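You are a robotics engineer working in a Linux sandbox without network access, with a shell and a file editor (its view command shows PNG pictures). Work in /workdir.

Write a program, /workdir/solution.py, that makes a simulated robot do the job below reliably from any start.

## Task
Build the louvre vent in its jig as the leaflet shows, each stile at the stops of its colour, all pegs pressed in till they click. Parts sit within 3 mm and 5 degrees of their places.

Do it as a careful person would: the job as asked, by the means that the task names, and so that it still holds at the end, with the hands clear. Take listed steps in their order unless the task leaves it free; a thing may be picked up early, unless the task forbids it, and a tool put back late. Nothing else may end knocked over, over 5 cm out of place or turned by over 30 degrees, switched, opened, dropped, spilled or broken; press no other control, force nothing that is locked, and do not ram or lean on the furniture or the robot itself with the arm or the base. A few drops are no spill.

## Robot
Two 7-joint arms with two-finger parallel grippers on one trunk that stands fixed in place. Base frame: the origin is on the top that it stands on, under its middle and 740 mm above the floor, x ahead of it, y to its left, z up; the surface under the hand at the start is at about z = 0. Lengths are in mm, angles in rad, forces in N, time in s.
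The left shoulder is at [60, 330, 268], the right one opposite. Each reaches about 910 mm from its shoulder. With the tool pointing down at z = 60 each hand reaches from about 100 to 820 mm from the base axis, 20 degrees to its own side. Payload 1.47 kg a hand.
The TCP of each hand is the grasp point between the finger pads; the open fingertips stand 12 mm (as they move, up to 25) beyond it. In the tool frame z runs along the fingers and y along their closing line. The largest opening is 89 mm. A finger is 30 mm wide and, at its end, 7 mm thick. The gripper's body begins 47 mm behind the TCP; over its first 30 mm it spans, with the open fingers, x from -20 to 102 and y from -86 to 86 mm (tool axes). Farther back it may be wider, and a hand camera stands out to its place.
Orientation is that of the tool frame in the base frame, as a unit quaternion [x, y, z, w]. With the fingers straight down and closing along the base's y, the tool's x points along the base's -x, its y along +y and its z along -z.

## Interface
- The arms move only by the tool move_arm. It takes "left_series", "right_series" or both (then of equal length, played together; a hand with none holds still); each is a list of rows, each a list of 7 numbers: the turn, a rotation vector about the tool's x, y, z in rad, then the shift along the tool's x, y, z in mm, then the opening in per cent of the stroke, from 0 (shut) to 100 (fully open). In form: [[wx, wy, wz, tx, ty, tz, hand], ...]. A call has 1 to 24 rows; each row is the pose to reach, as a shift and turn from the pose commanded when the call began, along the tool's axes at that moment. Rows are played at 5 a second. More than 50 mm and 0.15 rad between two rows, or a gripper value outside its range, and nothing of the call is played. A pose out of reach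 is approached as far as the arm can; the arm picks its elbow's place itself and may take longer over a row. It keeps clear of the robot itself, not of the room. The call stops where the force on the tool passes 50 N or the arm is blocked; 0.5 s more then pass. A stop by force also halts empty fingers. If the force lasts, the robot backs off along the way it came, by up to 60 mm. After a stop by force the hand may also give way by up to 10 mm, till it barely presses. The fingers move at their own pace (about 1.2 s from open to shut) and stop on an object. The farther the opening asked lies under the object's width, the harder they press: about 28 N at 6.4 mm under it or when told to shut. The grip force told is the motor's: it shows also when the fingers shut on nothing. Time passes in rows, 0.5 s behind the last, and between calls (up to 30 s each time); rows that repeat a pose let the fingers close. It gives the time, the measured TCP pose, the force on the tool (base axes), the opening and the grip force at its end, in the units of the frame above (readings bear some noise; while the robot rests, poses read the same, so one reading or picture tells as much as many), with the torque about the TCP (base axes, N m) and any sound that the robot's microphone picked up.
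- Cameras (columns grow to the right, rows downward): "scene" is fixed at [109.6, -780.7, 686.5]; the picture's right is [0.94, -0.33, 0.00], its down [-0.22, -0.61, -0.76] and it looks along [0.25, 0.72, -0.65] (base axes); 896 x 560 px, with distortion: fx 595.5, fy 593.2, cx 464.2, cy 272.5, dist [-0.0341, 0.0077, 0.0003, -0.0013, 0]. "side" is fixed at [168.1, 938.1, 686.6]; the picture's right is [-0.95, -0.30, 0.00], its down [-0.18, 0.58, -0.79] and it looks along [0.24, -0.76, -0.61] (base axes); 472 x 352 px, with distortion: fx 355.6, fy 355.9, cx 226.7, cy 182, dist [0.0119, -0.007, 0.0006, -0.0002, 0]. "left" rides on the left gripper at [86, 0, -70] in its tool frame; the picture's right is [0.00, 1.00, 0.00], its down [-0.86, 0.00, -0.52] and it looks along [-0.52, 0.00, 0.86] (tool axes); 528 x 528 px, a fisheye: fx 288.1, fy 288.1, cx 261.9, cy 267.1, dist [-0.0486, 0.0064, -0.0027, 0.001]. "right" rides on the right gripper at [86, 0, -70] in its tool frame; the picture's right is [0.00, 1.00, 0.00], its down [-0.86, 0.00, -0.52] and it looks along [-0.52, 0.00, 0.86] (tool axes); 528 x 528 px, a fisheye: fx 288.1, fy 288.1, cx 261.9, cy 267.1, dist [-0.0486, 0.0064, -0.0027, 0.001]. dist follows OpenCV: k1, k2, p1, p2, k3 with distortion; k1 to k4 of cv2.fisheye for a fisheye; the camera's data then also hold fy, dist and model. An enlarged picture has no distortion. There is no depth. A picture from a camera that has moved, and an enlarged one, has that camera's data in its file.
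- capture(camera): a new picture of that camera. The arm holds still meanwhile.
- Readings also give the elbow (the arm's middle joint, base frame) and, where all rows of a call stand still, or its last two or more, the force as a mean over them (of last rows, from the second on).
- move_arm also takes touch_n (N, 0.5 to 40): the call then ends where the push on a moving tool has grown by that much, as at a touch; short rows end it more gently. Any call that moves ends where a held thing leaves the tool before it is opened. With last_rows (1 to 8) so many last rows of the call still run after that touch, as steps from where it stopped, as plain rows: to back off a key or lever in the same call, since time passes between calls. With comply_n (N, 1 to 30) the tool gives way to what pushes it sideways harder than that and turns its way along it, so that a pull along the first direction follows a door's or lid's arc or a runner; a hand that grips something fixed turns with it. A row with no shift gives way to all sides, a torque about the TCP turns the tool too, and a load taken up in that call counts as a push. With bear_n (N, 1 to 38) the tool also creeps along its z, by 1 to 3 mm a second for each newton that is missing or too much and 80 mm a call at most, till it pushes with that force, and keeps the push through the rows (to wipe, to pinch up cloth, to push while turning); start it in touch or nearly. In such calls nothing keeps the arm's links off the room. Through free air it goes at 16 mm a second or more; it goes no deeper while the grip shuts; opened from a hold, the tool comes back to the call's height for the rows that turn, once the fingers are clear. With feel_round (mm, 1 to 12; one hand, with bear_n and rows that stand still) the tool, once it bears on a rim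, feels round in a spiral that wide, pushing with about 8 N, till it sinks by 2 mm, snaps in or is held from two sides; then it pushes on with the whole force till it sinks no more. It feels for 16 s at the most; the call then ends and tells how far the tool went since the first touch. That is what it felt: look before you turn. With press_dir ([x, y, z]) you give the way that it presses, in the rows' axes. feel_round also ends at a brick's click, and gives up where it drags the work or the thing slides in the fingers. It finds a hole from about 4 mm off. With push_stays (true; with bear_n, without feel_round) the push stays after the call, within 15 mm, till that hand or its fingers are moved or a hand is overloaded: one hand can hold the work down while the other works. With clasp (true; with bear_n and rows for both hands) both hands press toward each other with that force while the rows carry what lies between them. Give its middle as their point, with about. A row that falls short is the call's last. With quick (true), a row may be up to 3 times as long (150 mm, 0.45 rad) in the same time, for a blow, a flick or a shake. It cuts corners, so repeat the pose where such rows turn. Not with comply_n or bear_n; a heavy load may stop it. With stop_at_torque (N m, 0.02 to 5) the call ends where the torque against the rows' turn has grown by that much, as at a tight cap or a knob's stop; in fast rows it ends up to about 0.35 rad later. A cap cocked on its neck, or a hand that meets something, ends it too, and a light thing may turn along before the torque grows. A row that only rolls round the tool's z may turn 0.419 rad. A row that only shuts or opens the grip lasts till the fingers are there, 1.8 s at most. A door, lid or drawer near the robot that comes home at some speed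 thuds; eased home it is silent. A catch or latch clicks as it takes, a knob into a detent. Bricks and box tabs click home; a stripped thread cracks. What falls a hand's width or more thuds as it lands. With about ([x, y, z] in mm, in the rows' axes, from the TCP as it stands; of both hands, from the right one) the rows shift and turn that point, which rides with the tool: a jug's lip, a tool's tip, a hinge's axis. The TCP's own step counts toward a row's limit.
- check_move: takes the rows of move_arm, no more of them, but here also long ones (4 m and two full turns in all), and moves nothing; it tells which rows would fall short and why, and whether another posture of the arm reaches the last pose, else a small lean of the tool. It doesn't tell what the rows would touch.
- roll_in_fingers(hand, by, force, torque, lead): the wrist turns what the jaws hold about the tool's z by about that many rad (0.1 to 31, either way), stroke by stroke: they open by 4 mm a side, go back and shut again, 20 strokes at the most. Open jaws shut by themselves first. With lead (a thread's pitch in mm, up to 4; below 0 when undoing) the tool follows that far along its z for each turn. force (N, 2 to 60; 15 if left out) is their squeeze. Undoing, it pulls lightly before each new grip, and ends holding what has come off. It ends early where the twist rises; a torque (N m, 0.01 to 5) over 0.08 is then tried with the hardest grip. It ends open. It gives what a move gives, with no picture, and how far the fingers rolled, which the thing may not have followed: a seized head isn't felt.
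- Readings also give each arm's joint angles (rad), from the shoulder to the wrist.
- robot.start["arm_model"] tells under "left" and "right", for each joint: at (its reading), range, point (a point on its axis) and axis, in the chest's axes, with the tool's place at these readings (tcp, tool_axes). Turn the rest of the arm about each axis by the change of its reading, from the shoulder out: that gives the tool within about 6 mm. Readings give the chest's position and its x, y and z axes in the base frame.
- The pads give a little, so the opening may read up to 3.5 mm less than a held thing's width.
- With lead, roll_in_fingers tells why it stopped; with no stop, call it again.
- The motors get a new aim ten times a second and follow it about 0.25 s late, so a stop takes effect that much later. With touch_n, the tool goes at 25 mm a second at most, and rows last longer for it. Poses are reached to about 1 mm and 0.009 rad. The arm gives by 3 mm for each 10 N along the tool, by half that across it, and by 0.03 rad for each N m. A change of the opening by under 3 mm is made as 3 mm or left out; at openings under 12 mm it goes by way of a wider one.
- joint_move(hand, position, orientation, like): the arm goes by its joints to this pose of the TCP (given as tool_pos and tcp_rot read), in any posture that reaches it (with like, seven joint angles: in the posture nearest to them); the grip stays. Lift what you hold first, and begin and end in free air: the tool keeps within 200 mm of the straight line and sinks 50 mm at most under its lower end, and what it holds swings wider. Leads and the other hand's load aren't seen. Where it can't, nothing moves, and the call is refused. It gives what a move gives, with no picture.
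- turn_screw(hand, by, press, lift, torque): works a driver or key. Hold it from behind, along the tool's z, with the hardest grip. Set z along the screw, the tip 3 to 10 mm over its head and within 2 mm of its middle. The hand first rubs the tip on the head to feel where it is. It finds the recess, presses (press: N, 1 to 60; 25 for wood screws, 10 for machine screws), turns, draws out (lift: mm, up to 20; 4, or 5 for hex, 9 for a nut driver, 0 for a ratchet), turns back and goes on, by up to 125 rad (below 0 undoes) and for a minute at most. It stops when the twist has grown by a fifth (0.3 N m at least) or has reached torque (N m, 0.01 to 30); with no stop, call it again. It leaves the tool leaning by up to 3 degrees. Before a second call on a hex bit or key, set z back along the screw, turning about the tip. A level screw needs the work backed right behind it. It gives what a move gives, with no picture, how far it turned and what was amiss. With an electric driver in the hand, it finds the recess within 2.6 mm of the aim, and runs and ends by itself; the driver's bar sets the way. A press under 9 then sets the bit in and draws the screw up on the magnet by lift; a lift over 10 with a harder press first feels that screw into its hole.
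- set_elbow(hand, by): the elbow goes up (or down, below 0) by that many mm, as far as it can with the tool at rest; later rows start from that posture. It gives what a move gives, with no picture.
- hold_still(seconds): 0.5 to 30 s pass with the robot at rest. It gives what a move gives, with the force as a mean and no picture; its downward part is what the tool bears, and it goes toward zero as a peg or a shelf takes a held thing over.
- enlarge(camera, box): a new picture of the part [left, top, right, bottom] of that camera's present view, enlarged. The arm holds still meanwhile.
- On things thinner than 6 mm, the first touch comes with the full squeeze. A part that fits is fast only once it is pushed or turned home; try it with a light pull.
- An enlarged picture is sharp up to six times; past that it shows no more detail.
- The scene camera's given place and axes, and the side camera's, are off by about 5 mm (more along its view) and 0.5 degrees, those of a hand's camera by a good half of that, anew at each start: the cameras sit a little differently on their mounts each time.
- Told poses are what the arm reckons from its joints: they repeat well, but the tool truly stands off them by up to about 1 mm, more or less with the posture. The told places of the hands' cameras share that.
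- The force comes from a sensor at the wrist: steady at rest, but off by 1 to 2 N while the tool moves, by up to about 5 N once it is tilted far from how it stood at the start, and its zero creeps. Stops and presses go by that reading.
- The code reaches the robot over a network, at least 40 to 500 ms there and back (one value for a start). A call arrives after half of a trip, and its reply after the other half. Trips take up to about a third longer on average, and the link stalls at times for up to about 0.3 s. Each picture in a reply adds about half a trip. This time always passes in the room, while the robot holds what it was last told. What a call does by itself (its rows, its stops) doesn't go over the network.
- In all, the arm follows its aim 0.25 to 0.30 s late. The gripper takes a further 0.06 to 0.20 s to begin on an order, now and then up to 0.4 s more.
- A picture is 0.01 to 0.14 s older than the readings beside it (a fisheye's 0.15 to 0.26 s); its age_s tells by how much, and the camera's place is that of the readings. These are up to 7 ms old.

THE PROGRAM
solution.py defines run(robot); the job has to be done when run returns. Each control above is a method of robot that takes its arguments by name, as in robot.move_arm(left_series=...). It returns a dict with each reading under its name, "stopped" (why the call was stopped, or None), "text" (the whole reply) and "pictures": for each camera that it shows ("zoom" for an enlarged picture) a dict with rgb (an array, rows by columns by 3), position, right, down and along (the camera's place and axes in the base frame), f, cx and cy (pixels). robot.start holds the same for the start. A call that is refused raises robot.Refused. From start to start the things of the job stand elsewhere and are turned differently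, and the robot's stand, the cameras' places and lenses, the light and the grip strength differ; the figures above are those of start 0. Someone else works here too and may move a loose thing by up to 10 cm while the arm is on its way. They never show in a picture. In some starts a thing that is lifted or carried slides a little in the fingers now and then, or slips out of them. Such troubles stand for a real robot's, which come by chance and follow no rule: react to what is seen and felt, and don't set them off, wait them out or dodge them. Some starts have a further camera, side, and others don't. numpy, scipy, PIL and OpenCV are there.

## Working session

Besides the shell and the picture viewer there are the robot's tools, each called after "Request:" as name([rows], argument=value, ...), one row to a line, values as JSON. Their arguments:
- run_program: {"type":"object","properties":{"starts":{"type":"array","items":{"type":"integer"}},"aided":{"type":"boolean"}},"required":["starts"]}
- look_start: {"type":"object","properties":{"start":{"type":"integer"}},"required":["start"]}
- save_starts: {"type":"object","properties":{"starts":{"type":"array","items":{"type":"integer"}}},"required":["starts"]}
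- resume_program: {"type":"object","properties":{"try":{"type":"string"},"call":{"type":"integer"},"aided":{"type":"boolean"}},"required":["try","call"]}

Start 0 reads:
clock: 0.0
left_tool_pos: [428.8, 262.1, 341.7]
left_tcp_rot: [0.0, 1.0, 0.001, -0.001]
left_force: [0.0, 0.0, 0.0]
left_torque: [0.0, 0.0, 0.0]
left_finger_gap: 88.8
left_gripper_force: 0.0
left_joint angles: [1.117, -0.501, -0.716, 2.051, -0.323, 1.489, -2.648]
left_elbow: [44.8, 440.1, 544.0]
right_tool_pos: [378.5, -100.5, 345.4]
right_tcp_rot: [0.0, 1.0, 0.0, 0.0]
right_force: [0.0, 0.0, 0.0]
right_torque: [0.0, 0.0, 0.0]
right_finger_gap: 88.8
right_gripper_force: 0.0
right_joint angles: [0.885, -0.298, -0.218, 2.002, -0.065, 1.431, -2.457]
right_elbow: [45.1, -366.1, 563.2]
chest position: [0.0, -0.1, 268.0]
chest axes: [[1.0, 0.0, 0.0], [0.0, 1.0, 0.0], [0.0, 0.0, 1.0]]
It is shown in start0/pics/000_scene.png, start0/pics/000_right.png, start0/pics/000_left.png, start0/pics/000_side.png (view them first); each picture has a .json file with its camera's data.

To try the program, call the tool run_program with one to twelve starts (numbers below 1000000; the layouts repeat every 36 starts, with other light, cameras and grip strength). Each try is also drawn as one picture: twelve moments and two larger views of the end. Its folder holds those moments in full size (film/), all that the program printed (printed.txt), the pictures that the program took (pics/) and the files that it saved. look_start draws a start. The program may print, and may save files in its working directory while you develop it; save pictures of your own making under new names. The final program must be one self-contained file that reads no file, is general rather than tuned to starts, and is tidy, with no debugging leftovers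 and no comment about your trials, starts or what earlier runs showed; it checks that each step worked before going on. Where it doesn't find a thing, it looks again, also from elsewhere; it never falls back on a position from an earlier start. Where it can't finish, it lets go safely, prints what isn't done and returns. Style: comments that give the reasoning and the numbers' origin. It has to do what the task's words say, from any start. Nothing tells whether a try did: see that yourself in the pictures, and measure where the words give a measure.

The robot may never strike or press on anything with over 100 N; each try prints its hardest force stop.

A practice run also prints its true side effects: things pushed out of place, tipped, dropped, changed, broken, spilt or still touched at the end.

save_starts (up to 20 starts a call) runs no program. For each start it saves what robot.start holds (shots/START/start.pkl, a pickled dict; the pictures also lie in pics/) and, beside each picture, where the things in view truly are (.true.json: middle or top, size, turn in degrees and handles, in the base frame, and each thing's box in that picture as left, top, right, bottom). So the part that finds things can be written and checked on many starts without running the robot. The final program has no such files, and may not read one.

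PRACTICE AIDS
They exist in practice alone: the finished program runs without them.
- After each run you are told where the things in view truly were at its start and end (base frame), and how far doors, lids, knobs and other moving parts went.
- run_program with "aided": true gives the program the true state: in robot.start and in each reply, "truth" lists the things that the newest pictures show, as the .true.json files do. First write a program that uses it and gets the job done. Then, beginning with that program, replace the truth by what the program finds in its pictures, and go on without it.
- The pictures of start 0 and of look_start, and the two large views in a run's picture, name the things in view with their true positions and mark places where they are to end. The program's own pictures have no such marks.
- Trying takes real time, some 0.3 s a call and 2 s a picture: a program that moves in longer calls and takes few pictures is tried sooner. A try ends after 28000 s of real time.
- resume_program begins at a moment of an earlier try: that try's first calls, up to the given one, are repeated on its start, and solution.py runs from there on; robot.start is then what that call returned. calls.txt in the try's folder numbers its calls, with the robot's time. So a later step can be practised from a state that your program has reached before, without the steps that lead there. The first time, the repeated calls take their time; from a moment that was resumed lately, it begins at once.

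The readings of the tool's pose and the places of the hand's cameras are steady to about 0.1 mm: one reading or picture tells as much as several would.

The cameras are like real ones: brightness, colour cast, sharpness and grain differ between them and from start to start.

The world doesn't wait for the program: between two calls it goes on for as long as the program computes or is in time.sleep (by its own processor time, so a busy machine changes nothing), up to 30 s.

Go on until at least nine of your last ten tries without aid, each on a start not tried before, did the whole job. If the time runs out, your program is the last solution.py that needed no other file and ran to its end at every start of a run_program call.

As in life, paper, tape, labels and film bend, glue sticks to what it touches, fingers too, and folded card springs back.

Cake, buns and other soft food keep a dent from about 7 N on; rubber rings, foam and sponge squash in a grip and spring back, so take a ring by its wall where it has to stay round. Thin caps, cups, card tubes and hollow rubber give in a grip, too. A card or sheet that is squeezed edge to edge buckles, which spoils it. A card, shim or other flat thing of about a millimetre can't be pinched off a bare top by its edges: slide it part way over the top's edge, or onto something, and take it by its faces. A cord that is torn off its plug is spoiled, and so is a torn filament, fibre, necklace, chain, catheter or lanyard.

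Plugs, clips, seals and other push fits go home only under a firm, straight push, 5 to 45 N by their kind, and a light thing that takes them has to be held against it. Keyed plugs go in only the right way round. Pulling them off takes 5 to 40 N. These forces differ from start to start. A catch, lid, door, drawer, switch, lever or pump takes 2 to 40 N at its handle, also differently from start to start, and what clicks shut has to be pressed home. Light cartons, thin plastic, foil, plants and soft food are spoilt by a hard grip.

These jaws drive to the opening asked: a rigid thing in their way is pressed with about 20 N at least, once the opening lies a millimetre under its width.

```bash
cd /workdir; ls -laR . | head -50; for f in start0/pics/*.json; do echo $f; cat $f; echo; done; nproc; python3 -V
```

```text
.:
total 16
drwxr-xr-x  4 agent agent 4096 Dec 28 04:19 .
drwxr-xr-x 22 root  root  4096 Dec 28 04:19 ..
drwxr-xr-x  2 agent agent 4096 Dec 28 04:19 pics
drwxr-xr-x  3 agent agent 4096 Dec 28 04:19 start0

./pics:
total 8
drwxr-xr-x 2 agent agent 4096 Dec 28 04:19 .
drwxr-xr-x 4 agent agent 4096 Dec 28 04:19 ..

./start0:
total 12
drwxr-xr-x 3 agent agent 4096 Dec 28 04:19 .
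drwxr-xr-x 4 agent agent 4096 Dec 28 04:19 ..
drwxr-xr-x 2 agent agent 4096 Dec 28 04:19 pics

./start0/pics:
total 1620
drwxr-xr-x 2 agent agent   4096 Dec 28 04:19 .
drwxr-xr-x 3 agent agent   4096 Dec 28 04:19 ..
-rw-r--r-- 1 agent agent    268 Jan  1  1970 000_left.json
-rw-r--r-- 1 agent agent 414825 Jan  1  1970 000_left.png
-rw-r--r-- 1 agent agent    265 Jan  1  1970 000_right.json
-rw-r--r-- 1 agent agent 339677 Jan  1  1970 000_right.png
-rw-r--r-- 1 agent agent    271 Jan  1  1970 000_scene.json
-rw-r--r-- 1 agent agent 609529 Jan  1  1970 000_scene.png
-rw-r--r-- 1 agent agent    273 Jan  1  1970 000_side.json
-rw-r--r-- 1 agent agent 262148 Jan  1  1970 000_side.png
start0/pics/000_left.json
{"position": [342.4, 262.5, 412.0], "right": [-0.0002, 1.0, 0.0026], "down": [0.8568, -0.0011, 0.5157], "along": [0.5157, 0.0024, -0.8568], "f": 288.1, "cx": 261.9, "cy": 267.1, "fy": 288.1, "dist": [-0.0486, 0.0064, -0.0027, 0.001], "model": "fisheye", "age_s": 0.19}
start0/pics/000_right.json
{"position": [290.7, -101.1, 414.7], "right": [0.0, 1.0, 0.0012], "down": [0.8557, -0.0006, 0.5175], "along": [0.5175, 0.001, -0.8557], "f": 288.1, "cx": 261.9, "cy": 267.1, "fy": 288.1, "dist": [-0.0486, 0.0064, -0.0027, 0.001], "model": "fisheye", "age_s": 0.228}
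start0/pics/000_scene.json
{"position": [109.6, -780.7, 686.5], "right": [0.9427, -0.3337, 0.0], "down": [-0.2169, -0.6127, -0.76], "along": [0.2536, 0.7164, -0.65], "f": 595.5, "cx": 464.2, "cy": 272.5, "fy": 593.2, "dist": [-0.0341, 0.0077, 0.0003, -0.0013, 0], "model": "radial", "age_s": 0.035}
start0/pics/000_side.json
{"position": [168.1, 938.1, 686.6], "right": [-0.954, -0.2997, 0.0], "down": [-0.1825, 0.5811, -0.7931], "along": [0.2377, -0.7566, -0.6091], "f": 355.6, "cx": 226.7, "cy": 182.0, "fy": 355.9, "dist": [0.0119, -0.007, 0.0006, -0.0002, 0], "model": "radial", "age_s": 0.035}
2
Python 3.13.15
```

View /workdir/start0/pics/000_scene.png

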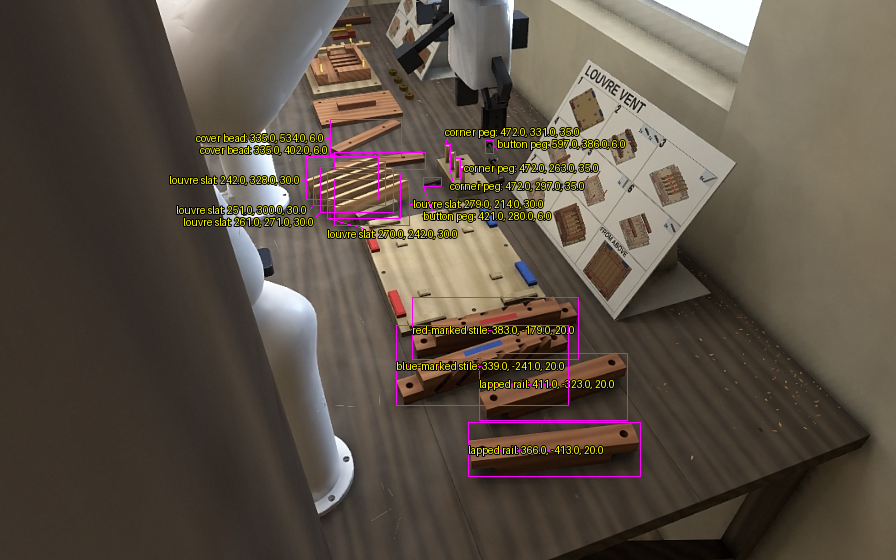

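View /workdir/start0/pics/000_right.png

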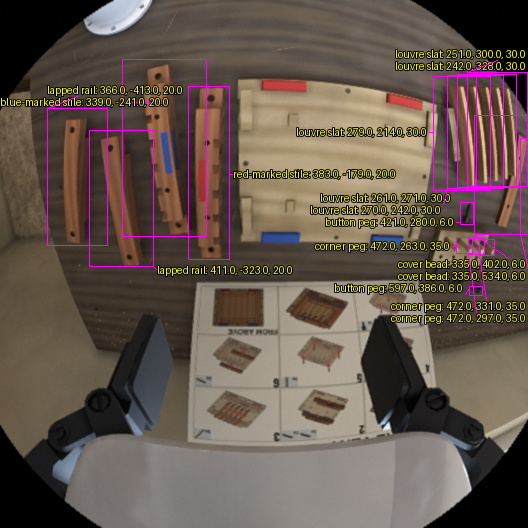

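View /workdir/start0/pics/000_left.png

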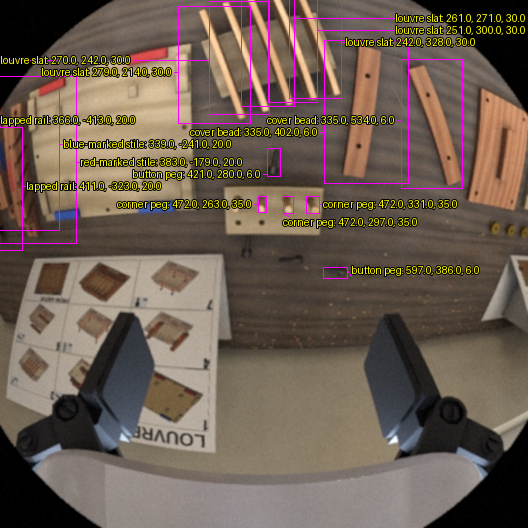

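View /workdir/start0/pics/000_side.png

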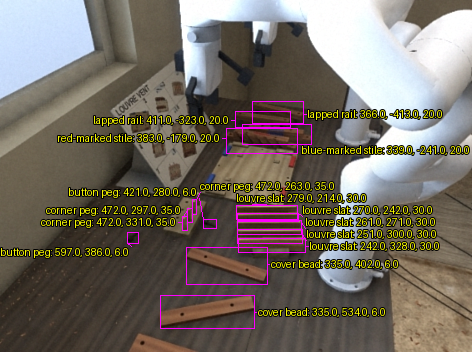

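Request:
save_starts(starts=[0,1,2,3,4,5,6,7,8,9,10,11,12,13,14,15,16,17,18,19])

```text
shots/0: start.pkl, pics/000_scene.true.json, pics/000_right.true.json, pics/000_left.true.json, pics/000_side.true.json
shots/1: start.pkl, pics/000_scene.true.json, pics/000_right.true.json, pics/000_left.true.json, pics/000_side.true.json
shots/2: start.pkl, pics/000_scene.true.json, pics/000_right.true.json, pics/000_left.true.json, pics/000_side.true.json
shots/3: start.pkl, pics/000_scene.true.json, pics/000_right.true.json, pics/000_left.true.json, pics/000_side.true.json
shots/4: start.pkl, pics/000_scene.true.json, pics/000_right.true.json, pics/000_left.true.json, pics/000_side.true.json
shots/5: start.pkl, pics/000_scene.true.json, pics/000_right.true.json, pics/000_left.true.json, pics/000_side.true.json
shots/6: start.pkl, pics/000_scene.true.json, pics/000_right.true.json, pics/000_left.true.json, pics/000_side.true.json
shots/7: start.pkl, pics/000_scene.true.json, pics/000_right.true.json, pics/000_left.true.json, pics/000_side.true.json
shots/8: start.pkl, pics/000_scene.true.json, pics/000_right.true.json, pics/000_left.true.json, pics/000_side.true.json
shots/9: start.pkl, pics/000_scene.true.json, pics/000_right.true.json, pics/000_left.true.json, pics/000_side.true.json
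shots/10: start.pkl, pics/000_scene.true.json, pics/000_right.true.json, pics/000_left.true.json, pics/000_side.true.json
shots/11: start.pkl, pics/000_scene.true.json, pics/000_right.true.json, pics/000_left.true.json, pics/000_side.true.json
shots/12: start.pkl, pics/000_scene.true.json, pics/000_right.true.json, pics/000_left.true.json, pics/000_side.true.json
shots/13: start.pkl, pics/000_scene.true.json, pics/000_right.true.json, pics/000_left.true.json, pics/000_side.true.json
shots/14: start.pkl, pics/000_scene.true.json, pics/000_right.true.json, pics/000_left.true.json, pics/000_side.true.json
shots/15: start.pkl, pics/000_scene.true.json, pics/000_right.true.json, pics/000_left.true.json, pics/000_side.true.json
shots/16: start.pkl, pics/000_scene.true.json, pics/000_right.true.json, pics/000_left.true.json, pics/000_side.true.json
shots/17: start.pkl, pics/000_scene.true.json, pics/000_right.true.json, pics/000_left.true.json, pics/000_side.true.json
shots/18: start.pkl, pics/000_scene.true.json, pics/000_right.true.json, pics/000_left.true.json, pics/000_side.true.json
shots/19: start.pkl, pics/000_scene.true.json, pics/000_right.true.json, pics/000_left.true.json, pics/000_side.true.json
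```

```bash
cd /workdir; cat > solution.py <<'EOF'
import numpy as np, pickle
from PIL import Image
def run(robot):
    s = robot.start
    for k,v in s.items():
        if k!='pictures': print(k, v)
    for box in ([500,40,750,330],[560,60,660,160],[590,100,690,200],[640,130,740,230],[520,110,620,210],[560,150,660,250],[600,180,700,280],[520,170,620,270],[560,220,660,320]):
        r = robot.enlarge(camera='scene', box=box)
    print(r['text'])
    for box in ([180,270,440,450],[190,275,290,360],[270,275,370,360],[190,335,290,420],[270,335,370,420]):
        r = robot.enlarge(camera='right', box=box)
    print(r['text'])
EOF
```

```text
(no output)
```

Request:
run_program(starts=[0], aided=true)

```text
start 0: the program ran to its end; ended at 3 s after 14 calls; force stops 0; side effects: none; picture: runs/002_start0/film.png
truly, at the start (base frame, mm): red-marked stile middle [383.0, -179.0, 20.0], turned -3.0 degrees; lapped rail middle [411.0, -323.0, 20.0], turned 90.0 degrees; cover bead middle [335.0, 402.0, 6.0], turned -4.0 degrees; blue-marked stile middle [339.0, -241.0, 20.0], turned 4.0 degrees; lapped rail middle [366.0, -413.0, 20.0], turned 77.0 degrees; cover bead middle [335.0, 534.0, 6.0], turned -151.0 degrees; louvre slat middle [242.0, 328.0, 30.0], turned 93.0 degrees; louvre slat middle [251.0, 300.0, 30.0], turned 93.0 degrees; louvre slat middle [261.0, 271.0, 30.0], turned 93.0 degrees; louvre slat middle [270.0, 242.0, 30.0], turned 93.0 degrees; louvre slat middle [279.0, 214.0, 30.0], turned 93.0 degrees; corner peg middle [472.0, 331.0, 35.0], turned -90.0 degrees; button peg middle [597.0, 386.0, 6.0], turned -50.0 degrees; corner peg middle [472.0, 297.0, 35.0], turned -90.0 degrees; button peg middle [421.0, 280.0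, 6.0], turned 124.0 degrees; corner peg middle [472.0, 263.0, 35.0], turned -90.0 degrees
truly, at the end (base frame, mm): red-marked stile middle [383.0, -179.0, 20.0], turned -3.0 degrees; lapped rail middle [411.0, -323.0, 20.0], turned 90.0 degrees; cover bead middle [335.0, 402.0, 6.0], turned -4.0 degrees; blue-marked stile middle [339.0, -241.0, 20.0], turned 4.0 degrees; lapped rail middle [366.0, -413.0, 20.0], turned 77.0 degrees; cover bead middle [335.0, 534.0, 6.0], turned -151.0 degrees; louvre slat middle [242.0, 328.0, 30.0], turned 93.0 degrees; louvre slat middle [251.0, 300.0, 30.0], turned 93.0 degrees; louvre slat middle [261.0, 271.0, 30.0], turned 93.0 degrees; louvre slat middle [270.0, 242.0, 30.0], turned 93.0 degrees; louvre slat middle [279.0, 214.0, 30.0], turned 93.0 degrees; corner peg middle [472.0, 331.0, 35.0], turned -90.0 degrees; button peg middle [597.0, 386.0, 6.0], turned -50.0 degrees; corner peg middle [472.0, 297.0, 35.0], turned -90.0 degrees; button peg middle [421.0, 280.0, 6.0], turned 124.0 degrees; corner peg middle [472.0, 263.0, 35.0], turned -90.0 degrees
lt': 90, 'foot_top_z': [8.0, 52.0]}, {'name': 'louvre slat', 'centre': [279.0, 214.0, 30.0], 'size': [44.0, 164.0, 8.0], 'yaw': 93.0, 'tilt': 90, 'foot_top_z': [8.0, 52.0]}, {'name': 'corner peg', 'centre': [472.0, 331.0, 35.0], 'size': [10.0, 10.0, 54.0], 'yaw': -90.0, 'tilt': 0, 'foot_top_z': [8.0, 62.0]}, {'name': 'button peg', 'centre': [597.0, 386.0, 6.0], 'size': [16.0, 16.0, 38.0], 'yaw': -50.0, 'tilt': 79, 'foot_top_z': [-7.0, 19.0]}, {'name': 'corner peg', 'centre': [472.0, 297.0, 35.0], 'size': [10.0, 10.0, 54.0], 'yaw': -90.0, 'tilt': 0, 'foot_top_z': [8.0, 62.0]}, {'name': 'button peg', 'centre': [421.0, 280.0, 6.0], 'size': [16.0, 16.0, 38.0], 'yaw': 124.0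, 'tilt': 79, 'foot_top_z': [-7.0, 19.0]}, {'name': 'corner peg', 'centre': [472.0, 263.0, 35.0], 'size': [10.0, 10.0, 54.0], 'yaw': -90.0, 'tilt': 0, 'foot_top_z': [8.0, 62.0]}]
arm_model {'left': {'at': [1.11719, -0.50056, -0.71611, 2.05076, -0.32254, 1.48911, -2.64819], 'range': [[-3.05433, 3.05433], [-2.02458, 2.05949], [-3.05433, 3.05433], [-0.05236, 3.15905], [-3.05433, 3.05433], [-1.65806, 3.10669], [-3.05433, 3.05433]], 'point': [[60.0, 330.0, 0.0], [60.0, 330.0, 0.0], [-1.6, 456.4, 257.1], [44.6, 440.3, 276.1], [362.2, 297.4, 320.6], [362.2, 297.4, 320.6], [429.0, 261.6, 223.4]], 'axis': [[0.0, 0.0, -1.0], [0.8988, 0.4383, 0.0], [0.2104, -0.4314, -0.8773], [0.4257, 0.8483, -0.3151], [-0.8778, 0.4717, 0.084], [0.4734, 0.8808, 0.0009], [0.0016, -0.0019, 1.0]], 'slides': [False, False, False, False, False, False, False], 'tcp': [428.8, 261.9, 73.6], 'tool_axes': [[-1.0, -0.0003, 0.0016], [-0.0003, 1.0, 0.0019], [-0.0016, 0.0019, -1.0]]}, 'right': {'at': [0.88436, -0.29845, -0.21834, 2.00207, -0.0644, 1.43117, -2.45742], 'range': [[-3.05433, 3.05433], [-2.02458, 2.05949], [-3.05433, 3.05433], [-0.05236, 3.15905], [-3.05433, 3.05433], [-1.65806, 3.10669], [-3.05433, 3.05433]], 'point': [[60.0, -330.0, 0.0], [60.0, -330.0, 0.0], [5.4, -396.7, 280.1], [45.2, -366.0, 295.2], [319.5, -148.7, 324.2], [319.5, -148.7, 324.2], [378.5, -100.6, 227.3]], 'axis': [[0.0, 0.0, 1.0], [-0.7735, 0.6338, 0.0], [-0.1864, -0.2275, 0.9558], [-0.6239, 0.7789, 0.0637], [0.7674, 0.626, -0.1387], [-0.6321, 0.7749, 0.0], [0.0004, 0.0003, -1.0]], 'slides': [False, False, False, False, False, False, False], 'tcp': [378.5, -100.5, 77.5], 'tool_axes': [[-1.0, -0.0001, -0.0004], [-0.0001, 1.0, 0.0003], [0.0004, 0.0003, -1.0]]}}
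5.58 times; it has an f, cx and cy of its own
4.34 times; it has an f, cx and cy of its own
```

```bash
cd /workdir; ls -R runs | head -80; cat runs/002_start0/printed.txt | cut -c1-3000; cat shots/0/pics/000_scene.true.json; cat runs/002_start0/calls.txt
```

```text
runs:
002_start0

runs/002_start0:
calls.txt
film
film.png
pics
printed.txt
solution.py

runs/002_start0/film:
00_0s.png
01_0s.png
02_0s.png
03_0s.png
04_0s.png
05_0s.png
06_3s.png
07_3s.png
08_3s.png
09_3s.png
10_3s.png
11_3s.png

runs/002_start0/pics:
000_left.json
000_left.png
000_right.json
000_right.png
000_scene.json
000_scene.png
000_side.json
000_side.png
001_zoom.json
001_zoom.png
002_zoom.json
002_zoom.png
003_zoom.json
003_zoom.png
004_zoom.json
004_zoom.png
005_zoom.json
005_zoom.png
006_zoom.json
006_zoom.png
007_zoom.json
007_zoom.png
008_zoom.json
008_zoom.png
009_zoom.json
009_zoom.png
010_zoom.json
010_zoom.png
011_zoom.json
011_zoom.png
012_zoom.json
012_zoom.png
013_zoom.json
013_zoom.png
014_zoom.json
014_zoom.png
stopped None
text clock: 0.0
left_tool_pos: [428.8, 262.1, 341.7]
left_tcp_rot: [0.0, 1.0, 0.001, -0.001]
left_force: [0.0, 0.0, 0.0]
left_torque: [0.0, 0.0, 0.0]
left_finger_gap: 88.8
left_gripper_force: 0.0
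left_joint angles: [1.117, -0.501, -0.716, 2.051, -0.323, 1.489, -2.648]
left_elbow: [44.8, 440.1, 544.0]
right_tool_pos: [378.5, -100.5, 345.4]
right_tcp_rot: [0.0, 1.0, 0.0, 0.0]
right_force: [0.0, 0.0, 0.0]
right_torque: [0.0, 0.0, 0.0]
right_finger_gap: 88.8
right_gripper_force: 0.0
right_joint angles: [0.885, -0.298, -0.218, 2.002, -0.065, 1.431, -2.457]
right_elbow: [45.1, -366.1, 563.2]
chest position: [0.0, -0.1, 268.0]
chest axes: [[1.0, 0.0, 0.0], [0.0, 1.0, 0.0], [0.0, 0.0, 1.0]]
clock 0.0
left_tool_pos [428.8, 262.1, 341.7]
left_tcp_rot [0.0, 1.0, 0.001, -0.001]
left_force [0.0, 0.0, 0.0]
left_torque [0.0, 0.0, 0.0]
left_finger_gap 88.8
left_gripper_force 0.0
left_joint angles [1.117, -0.501, -0.716, 2.051, -0.323, 1.489, -2.648]
left_elbow [44.8, 440.1, 544.0]
right_tool_pos [378.5, -100.5, 345.4]
right_tcp_rot [0.0, 1.0, 0.0, 0.0]
right_force [0.0, 0.0, 0.0]
right_torque [0.0, 0.0, 0.0]
right_finger_gap 88.8
right_gripper_force 0.0
right_joint angles [0.885, -0.298, -0.218, 2.002, -0.065, 1.431, -2.457]
right_elbow [45.1, -366.1, 563.2]
chest position [0.0, -0.1, 268.0]
chest axes [[1.0, 0.0, 0.0], [0.0, 1.0, 0.0], [0.0, 0.0, 1.0]]
truth [{'name': 'red-marked stile', 'centre': [383.0, -179.0, 20.0], 'size': [264.0, 32.0, 40.0], 'yaw': -3.0, 'tilt': 0, 'foot_top_z': [0.0, 40.0]}, {'name': 'lapped rail', 'centre': [411.0, -323.0, 20.0], 'size': [30.0, 214.0, 40.0], 'yaw': 90.0, 'tilt': 0, 'foot_top_z': [0.0, 40.0]}, {'name': 'cover bead', 'centre': [335.0, 402.0, 6.0], 'size': [200.0, 32.0, 12.0], 'yaw': -4.0, 'tilt': 0, 'foot_top_z': [0.0, 12.0]}, {'name': 'blue-marked stile', 'centre': [339.0, -241.0, 20.0], 'size': [264.0, 32.0, 40.0], 'yaw': 4.0, 'tilt': 0, 'foot_top_z': [0.0, 40.0]}, {'name': 'lapped rail', 'centre': [366.0, -413.0, 20.0], 'size': [30.0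, 214.0, 40.0], 'yaw': 77.0, 'tilt': 0, 'foot_top_z': [0.0, 40.0]}, {'name': 'cover bead', 'centre': [335.0, 534.0, 6.0], 'size': [200.0, 32.0, 12.0], 'yaw': -151.0, 'tilt': 0, 'foot_top_z': [0.0, 12.0]}, {'name': 'louvre slat', 'centre': [242.0, 328.0, 30.0], 'size': [44.0, 164.0, 8.0], 'yaw': 93.0, 'tilt': 90, 'foot_top_z': [8.0, 52.0]}, {'name': 'louvre slat', 'centre': [251.0, 300.0, 30.0], 'size': [44.0, 164.0, 8.0], 'yaw': 93.0, 'tilt': 90, 'foot_top_z': [8.0, 52.0]}, {'name': 'louvre slat', 'centre': [261.0, 271.0, 30.0], 'size': [44.0, 164.0, 8.0], 'yaw': 93.0, 'tilt': 90, 'foot_top_z': [8.0, 52.0]}, {'name': 'louvre slat', 'centre': [270.0, 242.0, 30.0], 'size': [44.0, 164.0, 8.0], 'yaw': 93.0, 'tilt': 90, 'foot_top_z': [8.0, 52.0]}, {'name': 'louvre slat', 'centre': [279.0, 214.0, 30.0], 'size': [44.0, 164.0, 8.0], 'yaw': 93.0, 'tilt': 90, 'foot_top_z': [8.0, 52.0]}, {'name': 'corner peg', 'centre': [472.0, 331.0, 35.0], 'size': [10.0, 10.0, 54.0], 'yaw': -90.0, 'tilt': 0, 'foot_top_z': [8.0, 62.0]}, {'name': 'button peg', 'centre': [597.0, 386.0, 6.0], 'size': [16.0, 16.0, 38.0], 'yaw': -50.0, 'tilt': 79, 'foot_top_z': [-7.0, 19.0]}, {'name': 'corner peg', 'centre': [472.0, 297.0, 35.0], 'size': [10.0, 10.0, 54.0], 'yaw': -90.0, 'tilt': 0, 'foot_top_z': [8.0, 62.0]}, {'name': 'button peg', 'centre': [421.0, 280.0, 6.0], 'size': [16.0, 16.0, 38.0], 'yaw': 124.0, 'tilt': 79, 'foot_top_z': [-7.0, 19.0]}, {'name': 'corner peg', 'centre': [472.0, 263.0, 35.0], 'size': [10.0, 10.0, 54.0], 'yaw': -90.0, 'tilt': 0, 'foot_top_z': [8.0, 62.0]}]
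arm_model {'left': {'at': [1.11719, -0.50056, -0.71611, 2.05076, -0.32254, 1.48911, -2.64819], 'range': [[-3.05433, 3.05433], [-2.02458, 2.05949], [-3.05433, 3.05433], [-0.05236, 3.15905], [-3.05433, 3.05433], [-1.65806, 3.10669], [-3.05433, 3.05433]], 'point': [[60.0, 330.0, 0.0], [60.0, 330.0, 0.0], [-1.6, 456.4, 257.1], [44.6, 440.3, 276.1], [362.2, 297.4, 320.6], [362.2, 297.4, 320.6], [429.0, 261.6, 223.4]], 'axis': [[0.0, 0.0, -1.0], [0.8988, 0.4383, 0.0], [0.2104, -0.4314, -0.8773], [0.4257, 0.8483, -0.3151], [-0.8778, 0.4717, 0.084], [0.4734, 0.8808, 0.0009], [0.0016, -0.0019, 1.0]], 'slides': [False, False, False, False, False, False, False], 'tcp': [428.8, 261.9, 73.6], 'tool_axes': [[-1.0, -0.0003, 0.0016], [-0.0003, 1.0, 0.0019], [-0.0016, 0.0019, -1.0]]}, 'right': {'at': [0.88436, -0.29845, -0.21834, 2.00207, -0.0644, 1.43117, -2.45742], 'range': [[-3.05433, 3.05433], [-2.02458, 2.05949], [-3.05433, 3.05433], [-0.05236, 3.15905], [-3.05433, 3.05433], [-1.65806, 3.10669], [-3.05433, 3.05433]], 'point': [[60.0, -330.0, 0.0], [60.0, -330.0, 0.0], [5.4, -396.7, 280.1], [45.2, -366.0, 295.2], [319.5, -148.7, 324.2], [319.5, -148.7, 324.2], [378.5, -100.6, 227.3]], 'axis': [[0.0, 0.0, 1.0], [-0.7735, 0.6338, 0.0], [-0.1864, -0.2275, 0.9558], [-0.6239, 0.7789, 0.0637], [0.7674, 0.626, -0.1387], [-0.6321, 0.7749, 0.0], [0.0004, 0.0003, -1.0]], 'slides': [False, False, False, False, False, False, False], 'tcp': [378.5, -100.5, 77.5], 'tool_axes': [[-1.0, -0.0001, -0.0004], [-0.0001, 1.0, 0.0003], [0.0004, 0.0003, -1.0]]}}
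5.58 times; it has an f, cx and cy of its own
4.34 times; it has an f, cx and cy of its own
{"time_s": 0.0, "things": [{"name": "red-marked stile", "centre": [383.0, -179.0, 20.0], "size": [264.0, 32.0, 40.0], "yaw": -3.0, "tilt": 0, "foot_top_z": [0.0, 40.0], "box": [412, 297, 578, 359]}, {"name": "lapped rail", "centre": [411.0, -323.0, 20.0], "size": [30.0, 214.0, 40.0], "yaw": 90.0, "tilt": 0, "foot_top_z": [0.0, 40.0], "box": [479, 353, 627, 420]}, {"name": "cover bead", "centre": [335.0, 402.0, 6.0], "size": [200.0, 32.0, 12.0], "yaw": -4.0, "tilt": 0, "foot_top_z": [0.0, 12.0], "box": [334, 152, 425, 169]}, {"name": "blue-marked stile", "centre": [339.0, -241.0, 20.0], "size": [264.0, 32.0, 40.0], "yaw": 4.0, "tilt": 0, "foot_top_z": [0.0, 40.0], "box": [396, 325, 568, 405]}, {"name": "lapped rail", "centre": [366.0, -413.0, 20.0], "size": [30.0, 214.0, 40.0], "yaw": 77.0, "tilt": 0, "foot_top_z": [0.0, 40.0], "box": [468, 422, 640, 476]}, {"name": "cover bead", "centre": [335.0, 534.0, 6.0], "size": [200.0, 32.0, 12.0], "yaw": -151.0, "tilt": 0, "foot_top_z": [0.0, 12.0], "box": [330, 119, 401, 157]}, {"name": "louvre slat", "centre": [242.0, 328.0, 30.0], "size": [44.0, 164.0, 8.0], "yaw": 93.0, "tilt": 90, "foot_top_z": [8.0, 52.0], "box": [306, 156, 378, 199]}, {"name": "louvre slat", "centre": [251.0, 300.0, 30.0], "size": [44.0, 164.0, 8.0], "yaw": 93.0, "tilt": 90, "foot_top_z": [8.0, 52.0], "box": [313, 161, 385, 205]}, {"name": "louvre slat", "centre": [261.0, 271.0, 30.0], "size": [44.0, 164.0, 8.0], "yaw": 93.0, "tilt": 90, "foot_top_z": [8.0, 52.0], "box": [320, 167, 393, 212]}, {"name": "louvre slat", "centre": [270.0, 242.0, 30.0], "size": [44.0, 164.0, 8.0], "yaw": 93.0, "tilt": 90, "foot_top_z": [8.0, 52.0], "box": [327, 173, 400, 218]}, {"name": "louvre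 slat", "centre": [279.0, 214.0, 30.0], "size": [44.0, 164.0, 8.0], "yaw": 93.0, "tilt": 90, "foot_top_z": [8.0, 52.0], "box": [334, 179, 409, 225]}, {"name": "corner peg", "centre": [472.0, 331.0, 35.0], "size": [10.0, 10.0, 54.0], "yaw": -90.0, "tilt": 0, "foot_top_z": [8.0, 62.0], "box": [445, 144, 450, 163]}, {"name": "button peg", "centre": [597.0, 386.0, 6.0], "size": [16.0, 16.0, 38.0], "yaw": -50.0, "tilt": 79, "foot_top_z": [-7.0, 19.0], "box": [485, 140, 493, 153]}, {"name": "corner peg", "centre": [472.0, 297.0, 35.0], "size": [10.0, 10.0, 54.0], "yaw": -90.0, "tilt": 0, "foot_top_z": [8.0, 62.0], "box": [450, 151, 455, 171]}, {"name": "button peg", "centre": [421.0, 280.0, 6.0], "size": [16.0, 16.0, 38.0], "yaw": 124.0, "tilt": 79, "foot_top_z": [-7.0, 19.0], "box": [423, 177, 441, 186]}, {"name": "corner peg", "centre": [472.0, 263.0, 35.0], "size": [10.0, 10.0, 54.0], "yaw": -90.0, "tilt": 0, "foot_top_z": [8.0, 62.0], "box": [455, 158, 460, 179]}]}1 0.1 s enlarge
2 0.3 s enlarge
3 0.5 s enlarge
4 0.8 s enlarge
5 1.0 s enlarge
6 1.2 s enlarge
7 1.4 s enlarge
8 1.6 s enlarge
9 1.9 s enlarge
10 2.1 s enlarge
11 2.3 s enlarge
12 2.5 s enlarge
13 2.8 s enlarge
14 3.0 s enlarge
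```

View /workdir/runs/002_start0/film.png

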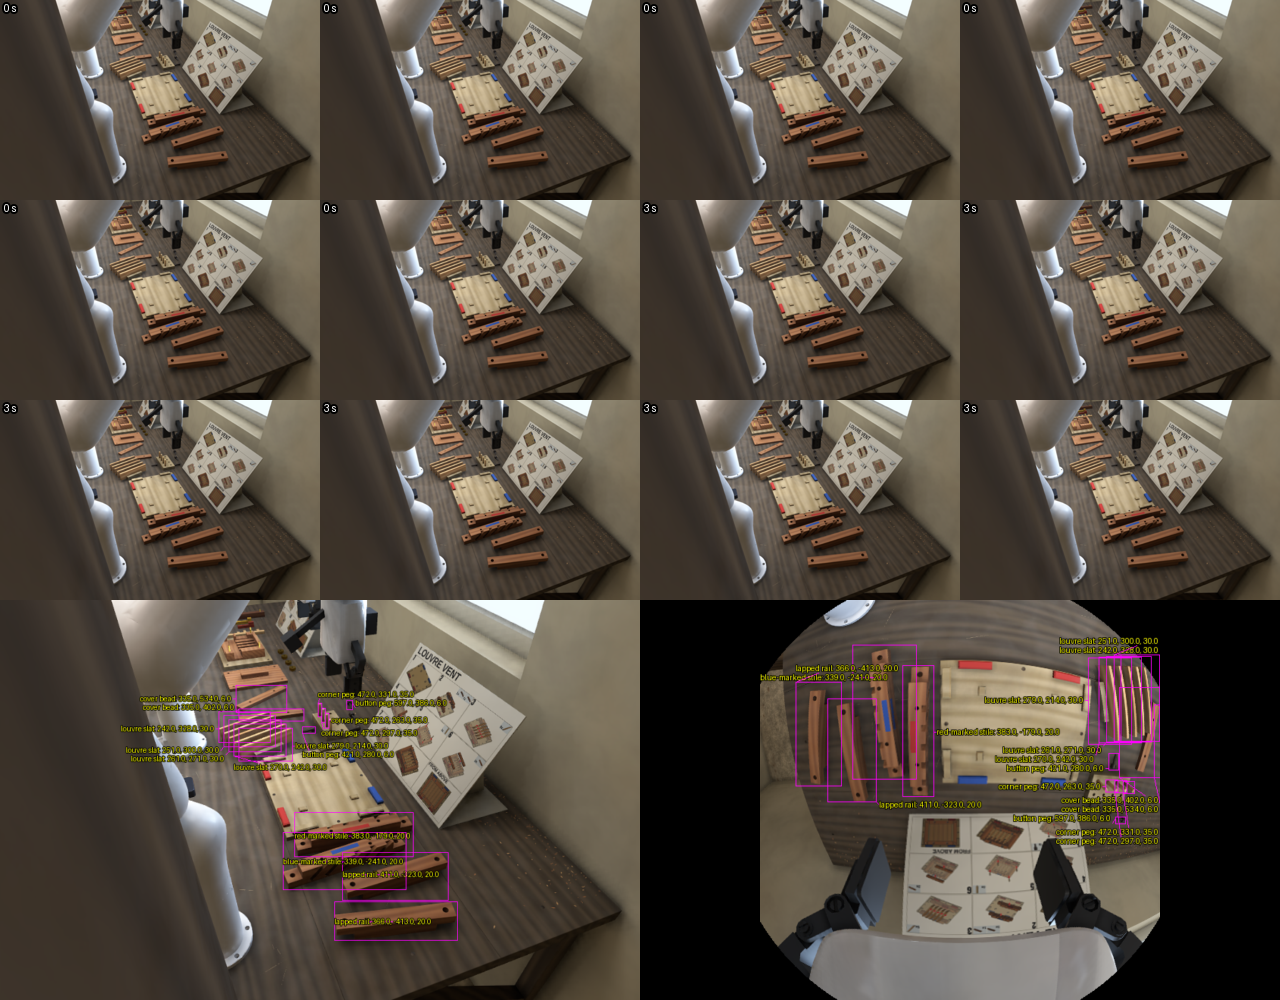

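View /workdir/runs/002_start0/pics/001_zoom.png

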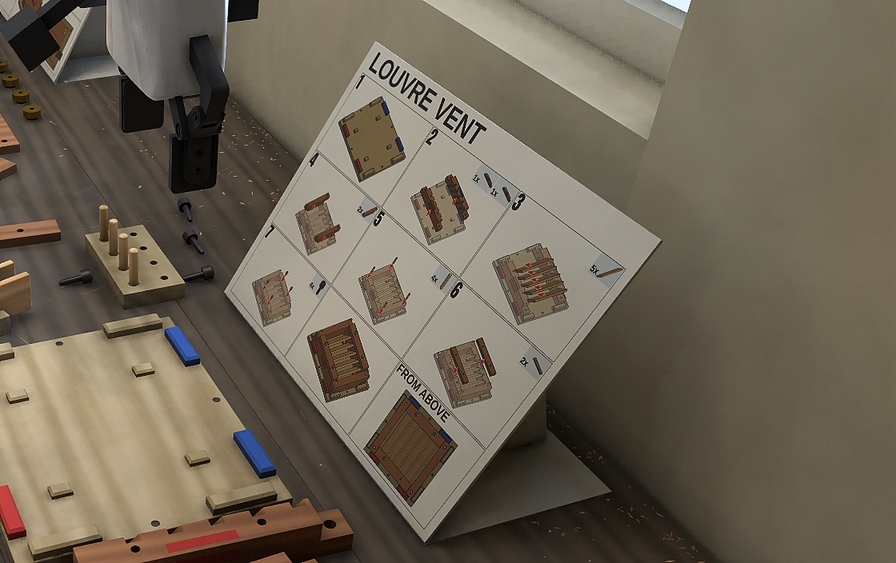

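View /workdir/runs/002_start0/pics/010_zoom.png

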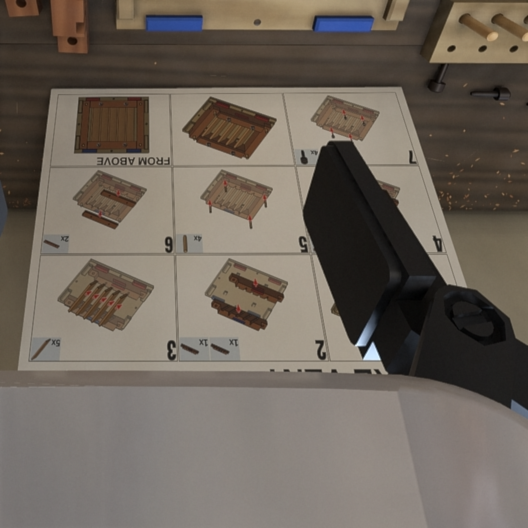

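```bash
cd /workdir; cat > mont.py <<'EOF'
import sys
from PIL import Image
def mont(files, out, cols=3, w=None):
    ims=[Image.open(f).convert('RGB') for f in files]
    if w: ims=[i.resize((w,int(i.height*w/i.width)),Image.LANCZOS) for i in ims]
    W=max(i.width for i in ims);H=max(i.height for i in ims)
    rows=(len(ims)+cols-1)//cols
    M=Image.new('RGB',(W*cols,H*rows))
    for k,i in enumerate(ims): M.paste(i,((k%cols)*W,(k//cols)*H))
    M.save(out)
if __name__=='__main__':
    mont(sys.argv[4:], sys.argv[1], int(sys.argv[2]), int(sys.argv[3]) or None)
EOF
python3 mont.py pics/m1.png 2 0 runs/002_start0/pics/00[3-8]_zoom.png
python3 mont.py pics/m2.png 3 640 shots/{1,2,3,4,5,6,7,8,9}/pics/000_scene.png; cat runs/002_start0/pics/010_zoom.json
```

```text
{"position": [290.7, -101.1, 414.7], "right": [0.0, 1.0, 0.0012], "down": [0.8557, -0.0005, 0.5175], "along": [0.5175, 0.001, -0.8557], "f": 415.7, "cx": 146.4, "cy": 65.8, "age_s": 0.208}
```

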